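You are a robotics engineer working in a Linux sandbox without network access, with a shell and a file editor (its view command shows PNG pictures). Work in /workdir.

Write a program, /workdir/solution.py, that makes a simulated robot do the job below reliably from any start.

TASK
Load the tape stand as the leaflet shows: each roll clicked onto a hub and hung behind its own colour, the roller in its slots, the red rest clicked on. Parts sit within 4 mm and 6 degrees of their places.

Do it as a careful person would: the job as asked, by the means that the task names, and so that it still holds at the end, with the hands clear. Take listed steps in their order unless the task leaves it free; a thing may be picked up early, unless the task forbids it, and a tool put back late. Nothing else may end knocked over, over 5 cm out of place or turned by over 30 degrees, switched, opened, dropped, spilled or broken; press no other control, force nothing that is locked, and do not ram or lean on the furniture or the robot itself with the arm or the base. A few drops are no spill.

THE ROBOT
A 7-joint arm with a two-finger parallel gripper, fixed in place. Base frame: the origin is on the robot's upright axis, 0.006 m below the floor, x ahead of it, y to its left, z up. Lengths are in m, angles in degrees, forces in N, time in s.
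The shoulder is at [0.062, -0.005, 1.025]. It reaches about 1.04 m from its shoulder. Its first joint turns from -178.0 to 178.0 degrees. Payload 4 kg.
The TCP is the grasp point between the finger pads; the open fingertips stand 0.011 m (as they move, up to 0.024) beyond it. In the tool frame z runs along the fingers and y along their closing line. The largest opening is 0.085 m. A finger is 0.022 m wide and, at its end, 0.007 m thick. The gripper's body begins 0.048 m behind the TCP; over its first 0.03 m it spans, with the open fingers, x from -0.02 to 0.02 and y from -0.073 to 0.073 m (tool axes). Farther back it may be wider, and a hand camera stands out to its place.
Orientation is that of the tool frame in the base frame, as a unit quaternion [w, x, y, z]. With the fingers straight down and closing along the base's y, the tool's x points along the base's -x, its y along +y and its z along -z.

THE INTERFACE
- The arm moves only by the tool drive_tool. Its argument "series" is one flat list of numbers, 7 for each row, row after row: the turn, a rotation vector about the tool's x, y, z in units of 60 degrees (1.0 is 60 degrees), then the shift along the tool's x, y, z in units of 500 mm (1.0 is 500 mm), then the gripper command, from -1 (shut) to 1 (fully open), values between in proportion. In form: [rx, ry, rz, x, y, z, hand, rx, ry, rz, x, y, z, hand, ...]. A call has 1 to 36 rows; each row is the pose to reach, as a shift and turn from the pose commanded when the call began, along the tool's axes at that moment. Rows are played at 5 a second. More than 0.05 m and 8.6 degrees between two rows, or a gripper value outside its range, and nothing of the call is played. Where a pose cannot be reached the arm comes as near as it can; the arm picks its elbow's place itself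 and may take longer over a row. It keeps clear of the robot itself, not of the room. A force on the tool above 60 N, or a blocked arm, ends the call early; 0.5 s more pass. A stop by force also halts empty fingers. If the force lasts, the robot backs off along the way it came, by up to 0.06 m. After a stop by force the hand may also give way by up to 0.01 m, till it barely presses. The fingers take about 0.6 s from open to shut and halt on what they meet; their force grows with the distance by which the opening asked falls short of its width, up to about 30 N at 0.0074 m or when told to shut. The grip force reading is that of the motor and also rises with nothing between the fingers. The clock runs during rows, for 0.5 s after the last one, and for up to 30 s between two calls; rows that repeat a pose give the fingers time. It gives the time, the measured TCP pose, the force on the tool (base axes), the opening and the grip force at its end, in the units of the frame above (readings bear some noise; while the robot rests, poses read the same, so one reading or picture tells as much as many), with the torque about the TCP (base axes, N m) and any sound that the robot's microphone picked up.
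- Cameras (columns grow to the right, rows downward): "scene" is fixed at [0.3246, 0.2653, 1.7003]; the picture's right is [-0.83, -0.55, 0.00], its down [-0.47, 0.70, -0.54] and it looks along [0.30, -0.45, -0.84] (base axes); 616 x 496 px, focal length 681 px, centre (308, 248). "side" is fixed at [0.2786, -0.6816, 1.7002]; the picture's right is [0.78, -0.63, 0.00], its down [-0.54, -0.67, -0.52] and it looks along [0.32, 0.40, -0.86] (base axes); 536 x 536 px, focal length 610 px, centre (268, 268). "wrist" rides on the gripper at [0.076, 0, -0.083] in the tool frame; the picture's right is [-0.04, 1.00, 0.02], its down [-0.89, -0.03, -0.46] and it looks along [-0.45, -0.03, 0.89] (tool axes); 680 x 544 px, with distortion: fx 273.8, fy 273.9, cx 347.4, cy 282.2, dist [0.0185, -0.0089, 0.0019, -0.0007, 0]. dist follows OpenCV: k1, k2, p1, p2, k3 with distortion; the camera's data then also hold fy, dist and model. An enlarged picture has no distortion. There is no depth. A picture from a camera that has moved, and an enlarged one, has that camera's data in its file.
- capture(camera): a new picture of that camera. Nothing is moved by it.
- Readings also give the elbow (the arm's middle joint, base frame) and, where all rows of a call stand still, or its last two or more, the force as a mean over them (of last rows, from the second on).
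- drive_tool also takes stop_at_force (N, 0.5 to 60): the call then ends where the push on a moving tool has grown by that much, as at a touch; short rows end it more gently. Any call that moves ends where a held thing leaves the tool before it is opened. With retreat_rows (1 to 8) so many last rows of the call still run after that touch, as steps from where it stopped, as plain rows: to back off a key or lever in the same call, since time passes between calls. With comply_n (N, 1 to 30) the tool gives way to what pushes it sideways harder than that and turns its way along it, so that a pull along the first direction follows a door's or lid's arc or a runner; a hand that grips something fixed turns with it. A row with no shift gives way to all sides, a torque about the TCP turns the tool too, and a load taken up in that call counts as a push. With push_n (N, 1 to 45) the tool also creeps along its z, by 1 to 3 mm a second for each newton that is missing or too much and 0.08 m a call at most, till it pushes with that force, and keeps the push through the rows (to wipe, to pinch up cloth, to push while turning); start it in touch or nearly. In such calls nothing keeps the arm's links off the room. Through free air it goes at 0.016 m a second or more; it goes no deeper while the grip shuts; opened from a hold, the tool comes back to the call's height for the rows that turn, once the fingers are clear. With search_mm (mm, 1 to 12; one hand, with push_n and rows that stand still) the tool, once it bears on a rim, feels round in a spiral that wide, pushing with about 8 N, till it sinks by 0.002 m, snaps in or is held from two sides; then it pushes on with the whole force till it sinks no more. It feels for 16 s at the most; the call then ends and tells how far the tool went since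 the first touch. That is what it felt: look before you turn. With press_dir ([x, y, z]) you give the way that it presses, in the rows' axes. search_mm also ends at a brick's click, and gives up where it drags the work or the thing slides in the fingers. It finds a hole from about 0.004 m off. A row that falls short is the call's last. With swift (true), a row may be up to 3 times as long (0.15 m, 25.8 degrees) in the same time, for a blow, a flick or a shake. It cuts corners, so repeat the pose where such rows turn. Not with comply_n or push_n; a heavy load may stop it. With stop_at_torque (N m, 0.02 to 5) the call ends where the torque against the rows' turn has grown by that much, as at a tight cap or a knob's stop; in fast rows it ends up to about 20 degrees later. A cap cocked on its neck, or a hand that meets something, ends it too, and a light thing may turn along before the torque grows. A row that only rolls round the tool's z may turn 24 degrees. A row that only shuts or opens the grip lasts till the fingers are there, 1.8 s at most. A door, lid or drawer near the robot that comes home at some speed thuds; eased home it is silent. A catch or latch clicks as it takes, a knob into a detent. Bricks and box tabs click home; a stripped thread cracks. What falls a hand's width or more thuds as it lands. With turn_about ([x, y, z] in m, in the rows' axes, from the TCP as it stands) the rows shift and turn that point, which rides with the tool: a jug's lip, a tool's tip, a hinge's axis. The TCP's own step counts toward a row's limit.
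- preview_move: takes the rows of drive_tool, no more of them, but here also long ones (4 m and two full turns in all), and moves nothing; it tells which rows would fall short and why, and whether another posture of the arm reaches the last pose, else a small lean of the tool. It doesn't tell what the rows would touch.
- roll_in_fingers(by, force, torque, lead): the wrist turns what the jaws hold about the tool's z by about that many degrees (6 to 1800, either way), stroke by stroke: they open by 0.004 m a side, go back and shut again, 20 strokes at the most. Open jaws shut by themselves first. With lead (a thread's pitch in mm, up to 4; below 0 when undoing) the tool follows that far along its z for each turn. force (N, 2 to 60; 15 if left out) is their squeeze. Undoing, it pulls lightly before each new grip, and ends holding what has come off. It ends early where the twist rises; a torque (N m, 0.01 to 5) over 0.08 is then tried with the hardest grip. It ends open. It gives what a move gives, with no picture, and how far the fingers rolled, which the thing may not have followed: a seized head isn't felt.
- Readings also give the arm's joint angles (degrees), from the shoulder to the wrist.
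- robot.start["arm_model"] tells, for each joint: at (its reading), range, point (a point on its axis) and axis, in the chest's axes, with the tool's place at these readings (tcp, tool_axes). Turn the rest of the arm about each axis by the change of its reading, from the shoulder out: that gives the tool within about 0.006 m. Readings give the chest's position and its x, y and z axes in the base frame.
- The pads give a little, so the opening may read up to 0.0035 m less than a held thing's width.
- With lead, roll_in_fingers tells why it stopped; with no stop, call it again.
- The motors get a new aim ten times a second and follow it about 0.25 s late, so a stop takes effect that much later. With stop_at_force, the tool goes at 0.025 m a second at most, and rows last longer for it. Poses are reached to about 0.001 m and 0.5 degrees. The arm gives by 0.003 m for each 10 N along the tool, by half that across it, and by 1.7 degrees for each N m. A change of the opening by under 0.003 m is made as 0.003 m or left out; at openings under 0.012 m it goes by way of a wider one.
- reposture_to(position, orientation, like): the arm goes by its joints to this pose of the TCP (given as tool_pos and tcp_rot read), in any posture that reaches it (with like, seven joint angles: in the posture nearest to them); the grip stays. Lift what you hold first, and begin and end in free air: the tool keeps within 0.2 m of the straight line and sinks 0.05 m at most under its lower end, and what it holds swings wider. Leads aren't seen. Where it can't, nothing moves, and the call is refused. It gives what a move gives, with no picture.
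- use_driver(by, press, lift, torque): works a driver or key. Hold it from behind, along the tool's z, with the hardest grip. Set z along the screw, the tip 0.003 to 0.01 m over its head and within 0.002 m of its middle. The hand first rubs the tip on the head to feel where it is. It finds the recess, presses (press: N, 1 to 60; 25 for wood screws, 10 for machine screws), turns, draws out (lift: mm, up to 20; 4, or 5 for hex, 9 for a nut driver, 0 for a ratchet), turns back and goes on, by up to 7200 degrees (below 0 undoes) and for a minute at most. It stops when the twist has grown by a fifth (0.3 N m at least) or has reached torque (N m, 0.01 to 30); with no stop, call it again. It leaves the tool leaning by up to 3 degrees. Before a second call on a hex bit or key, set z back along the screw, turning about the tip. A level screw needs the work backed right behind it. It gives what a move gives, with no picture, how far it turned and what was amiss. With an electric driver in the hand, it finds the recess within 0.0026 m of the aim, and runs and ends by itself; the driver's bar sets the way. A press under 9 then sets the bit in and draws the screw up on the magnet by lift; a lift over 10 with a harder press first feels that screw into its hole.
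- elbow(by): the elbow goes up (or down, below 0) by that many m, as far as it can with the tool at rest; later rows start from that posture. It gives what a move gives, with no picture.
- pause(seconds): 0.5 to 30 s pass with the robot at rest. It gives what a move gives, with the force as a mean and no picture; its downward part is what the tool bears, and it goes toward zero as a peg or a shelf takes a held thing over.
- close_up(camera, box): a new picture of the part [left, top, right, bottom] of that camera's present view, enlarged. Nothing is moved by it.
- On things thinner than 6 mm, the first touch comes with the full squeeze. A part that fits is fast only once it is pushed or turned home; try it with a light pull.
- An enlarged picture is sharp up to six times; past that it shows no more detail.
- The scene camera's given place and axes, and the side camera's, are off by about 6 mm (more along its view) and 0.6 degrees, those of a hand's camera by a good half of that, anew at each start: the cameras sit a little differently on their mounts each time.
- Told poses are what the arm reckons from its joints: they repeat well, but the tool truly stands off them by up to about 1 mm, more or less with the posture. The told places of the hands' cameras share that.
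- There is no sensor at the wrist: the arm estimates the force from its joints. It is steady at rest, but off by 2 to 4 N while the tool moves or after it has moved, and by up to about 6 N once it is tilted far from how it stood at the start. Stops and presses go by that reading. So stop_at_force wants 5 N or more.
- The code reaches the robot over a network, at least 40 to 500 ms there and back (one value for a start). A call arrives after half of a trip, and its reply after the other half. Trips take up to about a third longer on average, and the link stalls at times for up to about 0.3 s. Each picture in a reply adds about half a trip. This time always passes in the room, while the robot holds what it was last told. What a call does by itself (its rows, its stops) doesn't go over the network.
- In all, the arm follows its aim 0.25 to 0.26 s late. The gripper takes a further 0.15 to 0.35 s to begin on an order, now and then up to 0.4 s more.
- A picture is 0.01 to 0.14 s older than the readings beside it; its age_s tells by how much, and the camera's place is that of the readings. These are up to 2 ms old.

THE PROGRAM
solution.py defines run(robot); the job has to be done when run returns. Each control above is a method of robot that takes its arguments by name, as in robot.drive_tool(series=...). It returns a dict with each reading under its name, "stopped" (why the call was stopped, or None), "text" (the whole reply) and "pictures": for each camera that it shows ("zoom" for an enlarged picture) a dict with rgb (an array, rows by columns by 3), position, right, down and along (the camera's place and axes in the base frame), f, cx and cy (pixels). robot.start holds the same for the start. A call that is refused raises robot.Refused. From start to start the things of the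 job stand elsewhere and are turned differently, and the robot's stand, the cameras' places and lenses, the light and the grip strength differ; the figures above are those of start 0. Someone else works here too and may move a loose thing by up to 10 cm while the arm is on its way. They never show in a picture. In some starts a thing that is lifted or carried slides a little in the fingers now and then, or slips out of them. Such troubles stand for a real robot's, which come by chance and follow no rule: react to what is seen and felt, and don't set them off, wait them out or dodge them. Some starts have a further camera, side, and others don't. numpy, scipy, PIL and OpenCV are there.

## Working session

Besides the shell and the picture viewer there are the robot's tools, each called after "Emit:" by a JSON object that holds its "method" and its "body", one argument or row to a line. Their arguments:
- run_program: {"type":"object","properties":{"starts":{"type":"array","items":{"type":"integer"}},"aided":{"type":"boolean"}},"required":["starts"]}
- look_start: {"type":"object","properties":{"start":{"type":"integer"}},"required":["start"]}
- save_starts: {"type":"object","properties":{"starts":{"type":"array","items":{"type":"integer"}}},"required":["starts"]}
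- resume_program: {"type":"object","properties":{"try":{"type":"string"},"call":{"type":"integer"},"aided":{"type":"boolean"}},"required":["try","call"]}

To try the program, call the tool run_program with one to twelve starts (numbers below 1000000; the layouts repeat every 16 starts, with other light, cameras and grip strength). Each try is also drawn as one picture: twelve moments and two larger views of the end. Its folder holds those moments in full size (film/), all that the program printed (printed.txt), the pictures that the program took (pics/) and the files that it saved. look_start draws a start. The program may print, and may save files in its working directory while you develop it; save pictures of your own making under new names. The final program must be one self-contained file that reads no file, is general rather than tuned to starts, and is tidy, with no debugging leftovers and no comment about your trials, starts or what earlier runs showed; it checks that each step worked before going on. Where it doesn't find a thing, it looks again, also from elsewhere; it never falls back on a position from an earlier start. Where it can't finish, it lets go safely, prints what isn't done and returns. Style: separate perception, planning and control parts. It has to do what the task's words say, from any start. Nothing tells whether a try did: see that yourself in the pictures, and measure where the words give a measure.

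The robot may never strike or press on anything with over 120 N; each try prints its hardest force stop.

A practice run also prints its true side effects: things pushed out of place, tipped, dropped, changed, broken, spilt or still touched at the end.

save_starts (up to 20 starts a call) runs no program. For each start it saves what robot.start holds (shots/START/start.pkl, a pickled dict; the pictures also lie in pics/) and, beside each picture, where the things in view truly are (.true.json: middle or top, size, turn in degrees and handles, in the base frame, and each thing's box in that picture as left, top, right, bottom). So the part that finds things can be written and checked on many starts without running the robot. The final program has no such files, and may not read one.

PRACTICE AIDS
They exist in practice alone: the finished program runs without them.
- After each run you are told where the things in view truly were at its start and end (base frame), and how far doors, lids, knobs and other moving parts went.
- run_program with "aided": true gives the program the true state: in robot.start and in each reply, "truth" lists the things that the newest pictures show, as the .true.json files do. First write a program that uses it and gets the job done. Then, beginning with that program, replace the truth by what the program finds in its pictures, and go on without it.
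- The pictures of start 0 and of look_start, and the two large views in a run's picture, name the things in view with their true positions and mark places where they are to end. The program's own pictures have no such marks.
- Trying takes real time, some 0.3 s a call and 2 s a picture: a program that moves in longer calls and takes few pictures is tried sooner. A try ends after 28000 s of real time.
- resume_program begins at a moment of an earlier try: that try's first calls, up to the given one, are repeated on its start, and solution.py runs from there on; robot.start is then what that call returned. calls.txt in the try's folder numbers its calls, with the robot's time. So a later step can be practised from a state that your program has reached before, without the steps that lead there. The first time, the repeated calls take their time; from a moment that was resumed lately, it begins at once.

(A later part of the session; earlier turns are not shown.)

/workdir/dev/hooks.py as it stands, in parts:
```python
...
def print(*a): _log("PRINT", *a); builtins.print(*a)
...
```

```bash
cd /workdir; cat src/a_geometry.py | head -40; cat src/f_control.py
```

```text
"""Load the tape stand: rolls clicked onto hubs and hung, the roller slotted, the rest clicked on.

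The file has five parts: geometry, the shapes of the kit and the hand, perception,
planning and control. The job itself is at the end.
"""
import itertools
import re
from collections import deque, namedtuple
from functools import cached_property, lru_cache

import cv2
import numpy as np
from scipy.optimize import least_squares
from scipy.spatial import ConvexHull
from scipy.spatial.transform import Rotation

# ======================================================================================
# Geometry
# ======================================================================================

X, Y, Z = np.eye(3)
MM = 0.001


def unit(v):
    v = np.asarray(v, float)
    return v / np.maximum(np.linalg.norm(v, axis=-1, keepdims=True), 1e-12)


def length(v):
    return float(np.linalg.norm(v))


def spin(rotvec):
    """Rotation matrix of a rotation vector in radians."""
    return cv2.Rodrigues(np.array(rotvec, float))[0]


def turn(axis, degrees):
    return spin(unit(axis) * np.radians(degrees))


# ======================================================================================
# Control
# ======================================================================================

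class Setback(Exception):
    """A step did not work; the job looks again and retries it."""


class Dropped(Setback):
    def __init__(self, part):
        super().__init__(f"the {part.name} slipped out of the fingers")
        self.part = part


class Arm:
    """Moves the arm and the gripper, and keeps their latest readings."""

    TOUCH_FORCE = 7

    def __init__(self, robot):
        self.robot = robot
        self.command = 1.0
        self.load = None  # The held part, with its pose in the tool frame.
        self.clicks = 0
        self.read(robot.start)

    def read(self, reply):
        w, *xyz = reply["tcp_rot"]
        self.tool = Pose(Rotation.from_quat([*xyz, w]).as_matrix(), reply["tool_pos"])
        self.joints = np.array(reply["joint angles"], float)
        self.force = np.array(reply["contact_force"], float)
        self.opening = float(np.clip(reply["grip_width"], 0, FULL_OPENING))
        self.time, self.stopped = reply["t"], reply.get("stopped")
        self.listen(reply)
        self.lost_hold = "left the tool" in (self.stopped or "")
        if self.load and (self.lost_hold or self.opening < 0.004):
            part, self.load = self.held(), None
            raise Dropped(part)

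    def listen(self, reply):
        self.clicks += bool(re.search(r"heard:.*(snap|click)", reply.get("text", "")))

    def held(self):
        """The load where it is now."""
        return self.load.at(self.tool @ self.load.pose)

    def play(self, shift, degrees=(0, 0, 0), rows=1, rest=0, **options):
        """Shift (base axes) and turn (tool axes) the tool in even rows, then rest for some."""
        row = np.r_[np.asarray(degrees) / 60, self.tool.R.T @ shift / 0.5]
        shares = np.minimum(np.arange(1, rows + rest + 1) / rows, 1)
        series = np.c_[np.outer(shares, row), np.full(len(shares), self.command)]
        self.read(self.robot.drive_tool(series=series.ravel().tolist(), **options))

    def line(self, goal, step=0.02, rest=0, **options):
        """Go straight to a pose. Tells whether the way was free."""
        for _ in range(8):
            distance, degrees = self.tool.gap(goal)
            rows = 1 + int(max(distance / step, degrees / 6))
            share = min(rows, 32) / rows
            self.play(share * (goal.p - self.tool.p), share * turn_of(self.tool.R.T @ goal.R),
                      min(rows, 32), rest, **options)
            if (self.stopped or share == 1) and not self.lost_hold:
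                break
        return not self.stopped

    def align(self, goal):
        """Go straight to a pose nearby, and correct what the arm misses it by."""
        for _ in range(3):
            distance, degrees = self.tool.gap(goal)
            if distance > 0.0003 or degrees > 0.15:
                self.line(goal, 0.012, rest=2)

    def feel(self, goal, step=0.003):
        """Go slowly to a pose, or up to a touch. Tells how far from it the tool is then."""
        self.line(goal, step, stop_at_force=self.TOUCH_FORCE)
        return length(goal.p - self.tool.p)

    def reposture(self, joints):
        """Go by the joints to a posture in one move. Tells whether the robot found a way."""
        goal = tool_for(joints)
        *xyz, w = Rotation.from_matrix(goal.R).as_quat().tolist()
        try:
            self.read(self.robot.reposture_to(position=goal.p.tolist(), orientation=[w, *xyz],
                                              like=joints.tolist()))
        except self.robot.Refused:
            return False
        if self.stopped:
            raise Setback(f"the arm was stopped on its way: {self.stopped}")
        return True

    def swing_to(self, joints):
        """Go by the joints to a posture, in legs short enough to keep to the planned way."""
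        for _ in range(12):
            way = joints - self.joints
            leg = 1 / (1 + abs(way).max() // 70)
            for share in (leg, leg / 2, min(2 * leg, 1)):
                if self.reposture(self.joints + share * way):
                    if share == 1:
                        return
                    break
            else:
                self.line(tool_for(self.joints + leg / 6 * way))
        raise Setback("the arm found no way to its next posture")

    def open_to(self, opening):
        command = float(np.clip(2 * opening / FULL_OPENING - 1, -1, 1))
        if command != self.command:
            self.command, self.load = command, None
            self.play(np.zeros(3))

    def back_off(self):
        self.line(self.tool.shifted(-APPROACH * self.tool.z), 0.012, rest=1)

    def lower_and_let_go(self):
        """Lower the load where it is till it touches something, and leave it there."""
        self.load = None
        self.feel(self.tool.shifted(-0.4 * Z), 0.005)
        self.open_to(self.opening + 0.02)
        self.back_off()

    def press(self, unloaded, limit, travel):
        """Push down harder and harder, giving way sideways, till there is a click, the
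        force reaches a limit or the tool has gone too far. Tells whether it clicked."""
        start, clicks, pushed = self.tool.p, self.clicks, np.zeros(3)
        for _ in range(20):
            force = self.force - unloaded
            if self.clicks > clicks or force[2] > limit or start[2] - self.tool.p[2] > travel:
                break
            shift = 0.00015 * level(force) - 0.0025 * Z
            self.play(shift, rest=1)
            pushed = np.zeros(3) if self.stopped else pushed + shift
        self.play(self.tool.p - start - pushed, rows=4, rest=1)
        return self.clicks > clicks


class Camera:
    """Takes pictures with the hand camera."""

    def __init__(self, robot, arm):
        self.robot, self.arm = robot, arm
        self.lens = robot.start["pictures"]["wrist"]
        self.bracket = arm.tool.inverse() @ told_camera(self.lens)
        self.correction = Pose()

    def take(self, points=None, margin=0.015):
        """A picture of all that is in view, or an enlarged one round some points."""
        size = np.array(np.shape(self.lens["rgb"])[1::-1])
        low, high = np.zeros(2), size
        if points is not None:
            local = (self.arm.tool @ self.bracket @ self.correction).into(points)
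            zoom = self.lens["f"] / np.maximum(local[:, 2:], 0.03)
            pixels = local[:, :2] * zoom + (self.lens["cx"], self.lens["cy"])
            low = np.clip((pixels - margin * zoom).min(0), 0, size)
            high = np.clip((pixels + margin * zoom).max(0), 0, size)
            half = np.maximum(high - low, max(size[0] / 6, (high - low).max() / 2)) / 2
            middle = np.clip((low + high) / 2, half, size - half)
            low, high = middle - half, middle + half
        reply = self.robot.close_up(camera="wrist", box=[int(v) for v in (*low, *high)])
        self.arm.listen(reply)
        return Picture(reply["pictures"]["zoom"], self.bracket, self.correction, self.arm.opening)
```

Emit:
{"method": "run_program", "body": {
  "starts": [224,225,226,227,228,229,230,231,232,233,234,236]
}}

```text
start 224: the program ran to its end; ended at 450 s after 288 calls; force stops 0; side effects: none; picture: runs/051_start224/film.png
truly, at the start (base frame, m): tape hub middle [0.644, -0.155, 0.728], turned -96.0 degrees; tape hub middle [0.652, -0.081, 0.728], turned -96.0 degrees; tape hub middle [0.661, -0.007, 0.728], turned -176.0 degrees; guide roller middle [0.59, -0.565, 0.719], turned -6.0 degrees; pink marking tape roll middle [0.734, -0.169, 0.714], turned -99.0 degrees; green marking tape roll middle [0.744, -0.091, 0.714], turned 141.0 degrees; orange marking tape roll middle [0.779, -0.01, 0.714], turned -100.0 degrees; red tape rest middle [0.646, -0.628, 0.713], turned 63.0 degrees; tape stand base middle [0.665, -0.325, 0.734], turned -96.0 degrees; tape stand parts board middle [0.679, -0.327, 0.706], turned -96.0 degrees
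truly, at the end (base frame, m): tape hub middle [0.697, -0.385, 0.755], turned -6.0 degrees; tape hub middle [0.703, -0.33, 0.755], turned -6.0 degrees; tape hub middle [0.709, -0.274, 0.755], turned 174.0 degrees; guide roller middle [0.655, -0.324, 0.743], turned -6.0 degrees; pink marking tape roll middle [0.709, -0.274, 0.755], turned 174.0 degrees; green marking tape roll middle [0.703, -0.33, 0.755], turned 174.0 degrees; orange marking tape roll middle [0.697, -0.385, 0.755], turned -6.0 degrees; red tape rest middle [0.626, -0.321, 0.746], turned 84.0 degrees; tape stand base middle [0.665, -0.325, 0.734], turned -96.0 degrees; tape stand parts board middle [0.679, -0.327, 0.706], turned -96.0 degrees; tape stand leaflet middle [0.924, -0.285, 0.811], turned -100.0 degrees
The tape stand is loaded.

start 225: the program ran to its end; ended at 455 s after 291 calls; force stops 0; side effects: none; picture: runs/051_start225/film.png
truly, at the start (base frame, m): tape hub middle [0.532, -0.144, 0.874], turned -99.0 degrees; tape hub middle [0.546, -0.06, 0.874], turned -99.0 degrees; tape hub middle [0.559, 0.023, 0.874], turned -99.0 degrees; guide roller middle [0.448, -0.602, 0.865], turned -9.0 degrees; pink marking tape roll middle [0.617, -0.152, 0.859], turned 35.0 degrees; green marking tape roll middle [0.659, -0.09, 0.859], turned 108.0 degrees; orange marking tape roll middle [0.68, 0.026, 0.859], turned 112.0 degrees; red tape rest middle [0.562, -0.648, 0.858], turned -97.0 degrees; tape stand base middle [0.546, -0.337, 0.882], turned -99.0 degrees; tape stand parts board middle [0.561, -0.339, 0.85], turned -99.0 degrees
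truly, at the end (base frame, m): tape hub middle [0.578, -0.406, 0.905], turned -9.0 degrees; tape hub middle [0.589, -0.343, 0.905], turned -9.0 degrees; tape hub middle [0.598, -0.28, 0.905], turned -9.0 degrees; guide roller middle [0.534, -0.333, 0.891], turned 171.0 degrees; pink marking tape roll middle [0.598, -0.28, 0.905], turned -9.0 degrees; green marking tape roll middle [0.589, -0.343, 0.905], turned 171.0 degrees; orange marking tape roll middle [0.578, -0.406, 0.905], turned 171.0 degrees; red tape rest middle [0.502, -0.329, 0.896], turned -99.0 degrees; tape stand base middle [0.546, -0.337, 0.882], turned -99.0 degrees; tape stand parts board middle [0.561, -0.339, 0.85], turned -99.0 degrees; tape stand leaflet middle [0.823, -0.414, 0.986], turned -102.0 degrees
The tape stand is loaded.

start 226: the program ran to its end; ended at 441 s after 280 calls; force stops 0; side effects: none; picture: runs/051_start226/film.png
truly, at the start (base frame, m): tape hub middle [0.57, 0.075, 0.872], turned -86.0 degrees; tape hub middle [0.564, 0.16, 0.872], turned -86.0 degrees; tape hub middle [0.557, 0.244, 0.872], turned -86.0 degrees; guide roller middle [0.596, -0.394, 0.862], turned 4.0 degrees; pink marking tape roll middle [0.693, 0.074, 0.857], turned 110.0 degrees; green marking tape roll middle [0.675, 0.182, 0.857], turned 7.0 degrees; orange marking tape roll middle [0.664, 0.255, 0.857], turned -121.0 degrees; red tape rest middle [0.699, -0.439, 0.855], turned 103.0 degrees; tape stand base middle [0.629, -0.111, 0.88], turned -86.0 degrees; tape stand parts board middle [0.644, -0.11, 0.848], turned -86.0 degrees
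truly, at the end (base frame, m): tape hub middle [0.677, -0.171, 0.903], turned 5.0 degrees; tape hub middle [0.672, -0.108, 0.903], turned -176.0 degrees; tape hub middle [0.667, -0.044, 0.903], turned -176.0 degrees; guide roller middle [0.617, -0.113, 0.889], turned 4.0 degrees; pink marking tape roll middle [0.667, -0.044, 0.903], turned -176.0 degrees; green marking tape roll middle [0.672, -0.108, 0.903], turned 4.0 degrees; orange marking tape roll middle [0.677, -0.171, 0.903], turned -175.0 degrees; red tape rest middle [0.584, -0.114, 0.893], turned 94.0 degrees; tape stand base middle [0.629, -0.111, 0.88], turned -86.0 degrees; tape stand parts board middle [0.644, -0.11, 0.848], turned -86.0 degrees; tape stand leaflet middle [0.921, -0.093, 0.994], turned -90.0 degrees
The tape stand is loaded.

start 227: the program ran to its end; ended at 524 s after 337 calls; force stops 0; side effects: none; picture: runs/051_start227/film.png
truly, at the start (base frame, m): tape hub middle [0.589, -0.037, 0.75], turned -113.0 degrees; tape hub middle [0.568, 0.067, 0.749], turned 42.0 degrees; tape hub middle [0.591, 0.111, 0.75], turned -91.0 degrees; guide roller middle [0.575, -0.447, 0.741], turned -1.0 degrees; pink marking tape roll middle [0.699, -0.062, 0.736], turned 101.0 degrees; green marking tape roll middle [0.68, 0.044, 0.736], turned 134.0 degrees; orange marking tape roll middle [0.688, 0.116, 0.736], turned -47.0 degrees; red tape rest middle [0.679, -0.478, 0.735], turned -131.0 degrees; tape stand base middle [0.626, -0.204, 0.756], turned -91.0 degrees; tape stand parts board middle [0.639, -0.204, 0.728], turned -91.0 degrees
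truly, at the end (base frame, m): tape hub middle [0.663, -0.259, 0.777], turned 179.0 degrees; tape hub middle [0.664, -0.204, 0.777], turned 179.0 degrees; tape hub middle [0.665, -0.148, 0.777], turned 179.0 degrees; guide roller middle [0.615, -0.203, 0.764], turned 179.0 degrees; pink marking tape roll middle [0.665, -0.148, 0.777], turned 179.0 degrees; green marking tape roll middle [0.664, -0.204, 0.777], turned 179.0 degrees; orange marking tape roll middle [0.663, -0.259, 0.777], turned -1.0 degrees; red tape rest middle [0.587, -0.203, 0.768], turned -91.0 degrees; tape stand base middle [0.626, -0.204, 0.756], turned -91.0 degrees; tape stand parts board middle [0.639, -0.204, 0.728], turned -91.0 degrees; tape stand leaflet middle [0.899, -0.306, 0.839], turned -93.0 degrees
The tape stand is loaded.

start 228: the program ran to its end; ended at 569 s after 326 calls; force stops 0; side effects: none; picture: runs/051_start228/film.png
truly, at the start (base frame, m): tape hub middle [0.644, -0.114, 0.772], turned -92.0 degrees; tape hub middle [0.646, -0.027, 0.772], turned -92.0 degrees; tape hub middle [0.648, 0.061, 0.772], turned -91.0 degrees; guide roller middle [0.621, -0.597, 0.762], turned -2.0 degrees; pink marking tape roll middle [0.763, 0.046, 0.756], turned 119.0 degrees; green marking tape roll middle [0.749, -0.038, 0.756], turned -7.0 degrees; orange marking tape roll middle [0.76, -0.11, 0.756], turned 128.0 degrees; red tape rest middle [0.742, -0.668, 0.754], turned -103.0 degrees; tape stand base middle [0.685, -0.311, 0.78], turned -92.0 degrees; tape stand parts board middle [0.7, -0.311, 0.747], turned -92.0 degrees
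truly, at the end (base frame, m): tape hub middle [0.727, -0.377, 0.804], turned -2.0 degrees; tape hub middle [0.729, -0.311, 0.804], turned -1.0 degrees; tape hub middle [0.731, -0.246, 0.804], turned -2.0 degrees; guide roller middle [0.671, -0.31, 0.789], turned -1.0 degrees; pink marking tape roll middle [0.731, -0.246, 0.804], turned 178.0 degrees; green marking tape roll middle [0.729, -0.311, 0.804], turned -1.0 degrees; orange marking tape roll middle [0.727, -0.377, 0.804], turned 179.0 degrees; red tape rest middle [0.639, -0.309, 0.794], turned -92.0 degrees; tape stand base middle [0.685, -0.311, 0.78], turned -91.0 degrees; tape stand parts board middle [0.7, -0.311, 0.747], turned -91.0 degrees; tape stand leaflet middle [0.975, -0.231, 0.863], turned -90.0 degrees
Trying again: the roller slipped out of the fingers.
The tape stand is loaded.

start 229: the program ran to its end; ended at 551 s after 312 calls; force stops 0; side effects: none; picture: runs/051_start229/film.png
truly, at the start (base frame, m): tape hub middle [0.609, 0.156, 0.871], turned -79.0 degrees; tape hub middle [0.593, 0.241, 0.871], turned -79.0 degrees; tape hub middle [0.577, 0.326, 0.871], turned -79.0 degrees; guide roller middle [0.687, -0.316, 0.862], turned 11.0 degrees; pink marking tape roll middle [0.707, 0.189, 0.856], turned 102.0 degrees; green marking tape roll middle [0.707, 0.356, 0.856], turned -101.0 degrees; orange marking tape roll middle [0.7, 0.261, 0.856], turned 118.0 degrees; red tape rest middle [0.816, -0.397, 0.854], turned 129.0 degrees; tape stand base middle [0.69, -0.025, 0.879], turned -79.0 degrees
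truly, at the end (base frame, m): tape hub middle [0.745, -0.081, 0.903], turned -170.0 degrees; tape hub middle [0.734, -0.017, 0.903], turned -170.0 degrees; tape hub middle [0.722, 0.047, 0.903], turned -170.0 degrees; guide roller middle [0.678, -0.028, 0.889], turned 10.0 degrees; pink marking tape roll middle [0.722, 0.047, 0.903], turned -170.0 degrees; green marking tape roll middle [0.734, -0.017, 0.903], turned -170.0 degrees; orange marking tape roll middle [0.745, -0.081, 0.903], turned -170.0 degrees; red tape rest middle [0.645, -0.033, 0.893], turned 100.0 degrees; tape stand base middle [0.69, -0.025, 0.879], turned -80.0 degrees; tape stand parts board middle [0.705, -0.023, 0.847], turned -79.0 degrees; tape stand leaflet middle [0.968, 0.024, 0.98], turned -80.0 degrees
Trying again: the roller slipped out of the fingers.
Trying again: the roller slipped out of the fingers.
The tape stand is loaded.

start 230: the program ran to its end; ended at 602 s after 335 calls; force stops 0; side effects: none; picture: runs/051_start230/film.png
truly, at the start (base frame, m): tape hub middle [0.542, 0.077, 0.696], turned -84.0 degrees; tape hub middle [0.535, 0.155, 0.696], turned -84.0 degrees; tape hub middle [0.527, 0.233, 0.696], turned -84.0 degrees; guide roller middle [0.575, -0.355, 0.687], turned 6.0 degrees; pink marking tape roll middle [0.656, 0.239, 0.682], turned -50.0 degrees; green marking tape roll middle [0.664, 0.096, 0.682], turned 40.0 degrees; orange marking tape roll middle [0.63, 0.167, 0.682], turned -158.0 degrees; red tape rest middle [0.656, -0.376, 0.681], turned -119.0 degrees
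truly, at the end (base frame, m): tape hub middle [0.645, -0.147, 0.725], turned 5.0 degrees; tape hub middle [0.64, -0.088, 0.725], turned -174.0 degrees; tape hub middle [0.634, -0.03, 0.725], turned -174.0 degrees; guide roller middle [0.589, -0.095, 0.712], turned -175.0 degrees; pink marking tape roll middle [0.634, -0.03, 0.725], turned -174.0 degrees; green marking tape roll middle [0.64, -0.088, 0.725], turned 6.0 degrees; orange marking tape roll middle [0.645, -0.147, 0.725], turned -175.0 degrees; red tape rest middle [0.559, -0.097, 0.716], turned 96.0 degrees; tape stand base middle [0.6, -0.093, 0.703], turned -84.0 degrees; tape stand parts board middle [0.614, -0.092, 0.674], turned -84.0 degrees; tape stand leaflet middle [0.855, -0.04, 0.79], turned -82.0 degrees
Trying again: the roller slipped out of the fingers.
Trying again: the rest slipped out of the fingers.
The tape stand is loaded.

start 231: the program ran to its end; ended at 540 s after 323 calls; force stops 0; side effects: none; picture: runs/051_start231/film.png
truly, at the start (base frame, m): tape hub middle [0.602, 0.046, 0.791], turned -94.0 degrees; tape hub middle [0.607, 0.131, 0.791], turned -94.0 degrees; tape hub middle [0.613, 0.216, 0.791], turned -94.0 degrees; guide roller middle [0.562, -0.424, 0.781], turned -4.0 degrees; pink marking tape roll middle [0.724, 0.114, 0.776], turned 177.0 degrees; green marking tape roll middle [0.743, 0.224, 0.776], turned 86.0 degrees; orange marking tape roll middle [0.712, 0.031, 0.776], turned 83.0 degrees; red tape rest middle [0.692, -0.431, 0.774], turned 103.0 degrees; tape stand base middle [0.635, -0.147, 0.799], turned -94.0 degrees; tape stand parts board middle [0.65, -0.148, 0.767], turned -94.0 degrees
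truly, at the end (base frame, m): tape hub middle [0.674, -0.214, 0.822], turned -3.0 degrees; tape hub middle [0.679, -0.149, 0.822], turned 176.0 degrees; tape hub middle [0.682, -0.086, 0.822], turned 176.0 degrees; guide roller middle [0.622, -0.148, 0.808], turned 176.0 degrees; pink marking tape roll middle [0.682, -0.086, 0.822], turned 176.0 degrees; green marking tape roll middle [0.679, -0.149, 0.822], turned -4.0 degrees; orange marking tape roll middle [0.674, -0.214, 0.822], turned 177.0 degrees; red tape rest middle [0.59, -0.144, 0.812], turned -94.0 degrees; tape stand base middle [0.635, -0.147, 0.799], turned -94.0 degrees; tape stand parts board middle [0.65, -0.148, 0.767], turned -94.0 degrees; tape stand leaflet middle [0.928, -0.204, 0.879], turned -88.0 degrees
Trying again: the fingers did not get hold of the pink.
The tape stand is loaded.

start 232: the program ran to its end; ended at 522 s after 293 calls; force stops 0; side effects: none; picture: runs/051_start232/film.png
truly, at the start (base frame, m): tape hub middle [0.61, -0.077, 0.876], turned -88.0 degrees; tape hub middle [0.608, 0.012, 0.876], turned -88.0 degrees; tape hub middle [0.605, 0.101, 0.876], turned -175.0 degrees; guide roller middle [0.613, -0.569, 0.865], turned 2.0 degrees; pink marking tape roll middle [0.718, 0.022, 0.86], turned -125.0 degrees; green marking tape roll middle [0.72, 0.098, 0.86], turned -116.0 degrees; orange marking tape roll middle [0.723, -0.08, 0.86], turned -74.0 degrees; red tape rest middle [0.733, -0.629, 0.858], turned 99.0 degrees; tape stand base middle [0.662, -0.274, 0.884], turned -88.0 degrees; tape stand parts board middle [0.678, -0.274, 0.85], turned -88.0 degrees
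truly, at the end (base frame, m): tape hub middle [0.709, -0.34, 0.908], turned 2.0 degrees; tape hub middle [0.708, -0.273, 0.909], turned -178.0 degrees; tape hub middle [0.705, -0.205, 0.908], turned -179.0 degrees; guide roller middle [0.65, -0.275, 0.894], turned 2.0 degrees; pink marking tape roll middle [0.705, -0.205, 0.908], turned 1.0 degrees; green marking tape roll middle [0.708, -0.273, 0.909], turned -178.0 degrees; orange marking tape roll middle [0.709, -0.34, 0.908], turned 2.0 degrees; red tape rest middle [0.615, -0.276, 0.898], turned 91.0 degrees; tape stand base middle [0.662, -0.274, 0.884], turned -88.0 degrees; tape stand parts board middle [0.678, -0.274, 0.85], turned -88.0 degrees; tape stand leaflet middle [0.948, -0.258, 0.981], turned -88.0 degrees
The tape stand is loaded.

start 233: the program ran to its end; ended at 477 s after 285 calls; force stops 0; side effects: none; picture: runs/051_start233/film.png
truly, at the start (base frame, m): tape hub middle [0.65, -0.084, 0.759], turned -97.0 degrees; tape hub middle [0.66, -0.007, 0.759], turned -97.0 degrees; tape hub middle [0.669, 0.069, 0.759], turned -97.0 degrees; guide roller middle [0.59, -0.503, 0.75], turned -7.0 degrees; pink marking tape roll middle [0.754, 0.068, 0.745], turned 100.0 degrees; green marking tape roll middle [0.756, -0.109, 0.745], turned -32.0 degrees; orange marking tape roll middle [0.765, -0.009, 0.745], turned 172.0 degrees; red tape rest middle [0.685, -0.509, 0.744], turned 46.0 degrees
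truly, at the end (base frame, m): tape hub middle [0.701, -0.32, 0.787], turned -7.0 degrees; tape hub middle [0.709, -0.263, 0.787], turned -7.0 degrees; tape hub middle [0.716, -0.206, 0.787], turned 173.0 degrees; guide roller middle [0.659, -0.257, 0.774], turned -7.0 degrees; pink marking tape roll middle [0.716, -0.206, 0.787], turned 173.0 degrees; green marking tape roll middle [0.709, -0.263, 0.787], turned -7.0 degrees; orange marking tape roll middle [0.701, -0.32, 0.787], turned 173.0 degrees; red tape rest middle [0.63, -0.254, 0.778], turned -97.0 degrees; tape stand base middle [0.67, -0.259, 0.766], turned -97.0 degrees; tape stand parts board middle [0.683, -0.26, 0.737], turned -97.0 degrees; tape stand leaflet middle [0.939, -0.289, 0.852], turned -98.0 degrees
The tape stand is loaded.

start 234: the program ran to its end; ended at 451 s after 284 calls; force stops 0; side effects: none; picture: runs/051_start234/film.png
truly, at the start (base frame, m): tape hub middle [0.625, 0.173, 0.786], turned -80.0 degrees; tape hub middle [0.611, 0.251, 0.786], turned -80.0 degrees; tape hub middle [0.597, 0.33, 0.786], turned -5.0 degrees; guide roller middle [0.692, -0.261, 0.777], turned 10.0 degrees; pink marking tape roll middle [0.711, 0.261, 0.772], turned -103.0 degrees; green marking tape roll middle [0.685, 0.349, 0.772], turned 165.0 degrees; orange marking tape roll middle [0.75, 0.187, 0.772], turned 180.0 degrees; red tape rest middle [0.777, -0.272, 0.77], turned 69.0 degrees; tape stand base middle [0.697, 0.006, 0.793], turned -80.0 degrees; tape stand parts board middle [0.711, 0.008, 0.763], turned -80.0 degrees
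truly, at the end (base frame, m): tape hub middle [0.747, -0.045, 0.815], turned 10.0 degrees; tape hub middle [0.737, 0.014, 0.815], turned -170.0 degrees; tape hub middle [0.727, 0.072, 0.815], turned 10.0 degrees; guide roller middle [0.685, 0.004, 0.802], turned 10.0 degrees; pink marking tape roll middle [0.727, 0.072, 0.815], turned -170.0 degrees; green marking tape roll middle [0.737, 0.014, 0.815], turned -170.0 degrees; orange marking tape roll middle [0.747, -0.045, 0.815], turned -170.0 degrees; red tape rest middle [0.656, -0.001, 0.806], turned 100.0 degrees; tape stand base middle [0.697, 0.006, 0.793], turned -80.0 degrees; tape stand parts board middle [0.711, 0.008, 0.763], turned -80.0 degrees; tape stand leaflet middle [0.958, 0.06, 0.877], turned -81.0 degrees
The tape stand is loaded.

start 236: the program ran to its end; ended at 524 s after 320 calls; force stops 0; side effects: none; picture: runs/051_start236/film.png
truly, at the start (base frame, m): tape hub middle [0.651, 0.065, 0.843], turned 20.0 degrees; tape hub middle [0.614, 0.17, 0.847], turned -85.0 degrees; tape hub middle [0.607, 0.251, 0.847], turned -85.0 degrees; guide roller middle [0.652, -0.362, 0.838], turned 5.0 degrees; pink marking tape roll middle [0.733, 0.269, 0.833], turned -19.0 degrees; green marking tape roll middle [0.746, 0.115, 0.833], turned -160.0 degrees; orange marking tape roll middle [0.716, 0.202, 0.833], turned -172.0 degrees; red tape rest middle [0.773, -0.408, 0.831], turned 44.0 degrees; tape stand base middle [0.681, -0.09, 0.855], turned -85.0 degrees
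truly, at the end (base frame, m): tape hub middle [0.728, -0.147, 0.877], turned 5.0 degrees; tape hub middle [0.721, -0.086, 0.877], turned 5.0 degrees; tape hub middle [0.716, -0.024, 0.877], turned -175.0 degrees; guide roller middle [0.668, -0.09, 0.864], turned 5.0 degrees; pink marking tape roll middle [0.716, -0.024, 0.877], turned 5.0 degrees; green marking tape roll middle [0.721, -0.086, 0.877], turned -175.0 degrees; orange marking tape roll middle [0.728, -0.147, 0.877], turned -175.0 degrees; red tape rest middle [0.638, -0.093, 0.868], turned -85.0 degrees; tape stand base middle [0.681, -0.09, 0.855], turned -85.0 degrees; tape stand parts board middle [0.695, -0.088, 0.824], turned -85.0 degrees; tape stand leaflet middle [0.96, -0.149, 0.955], turned -86.0 degrees
The tape stand is loaded.
```

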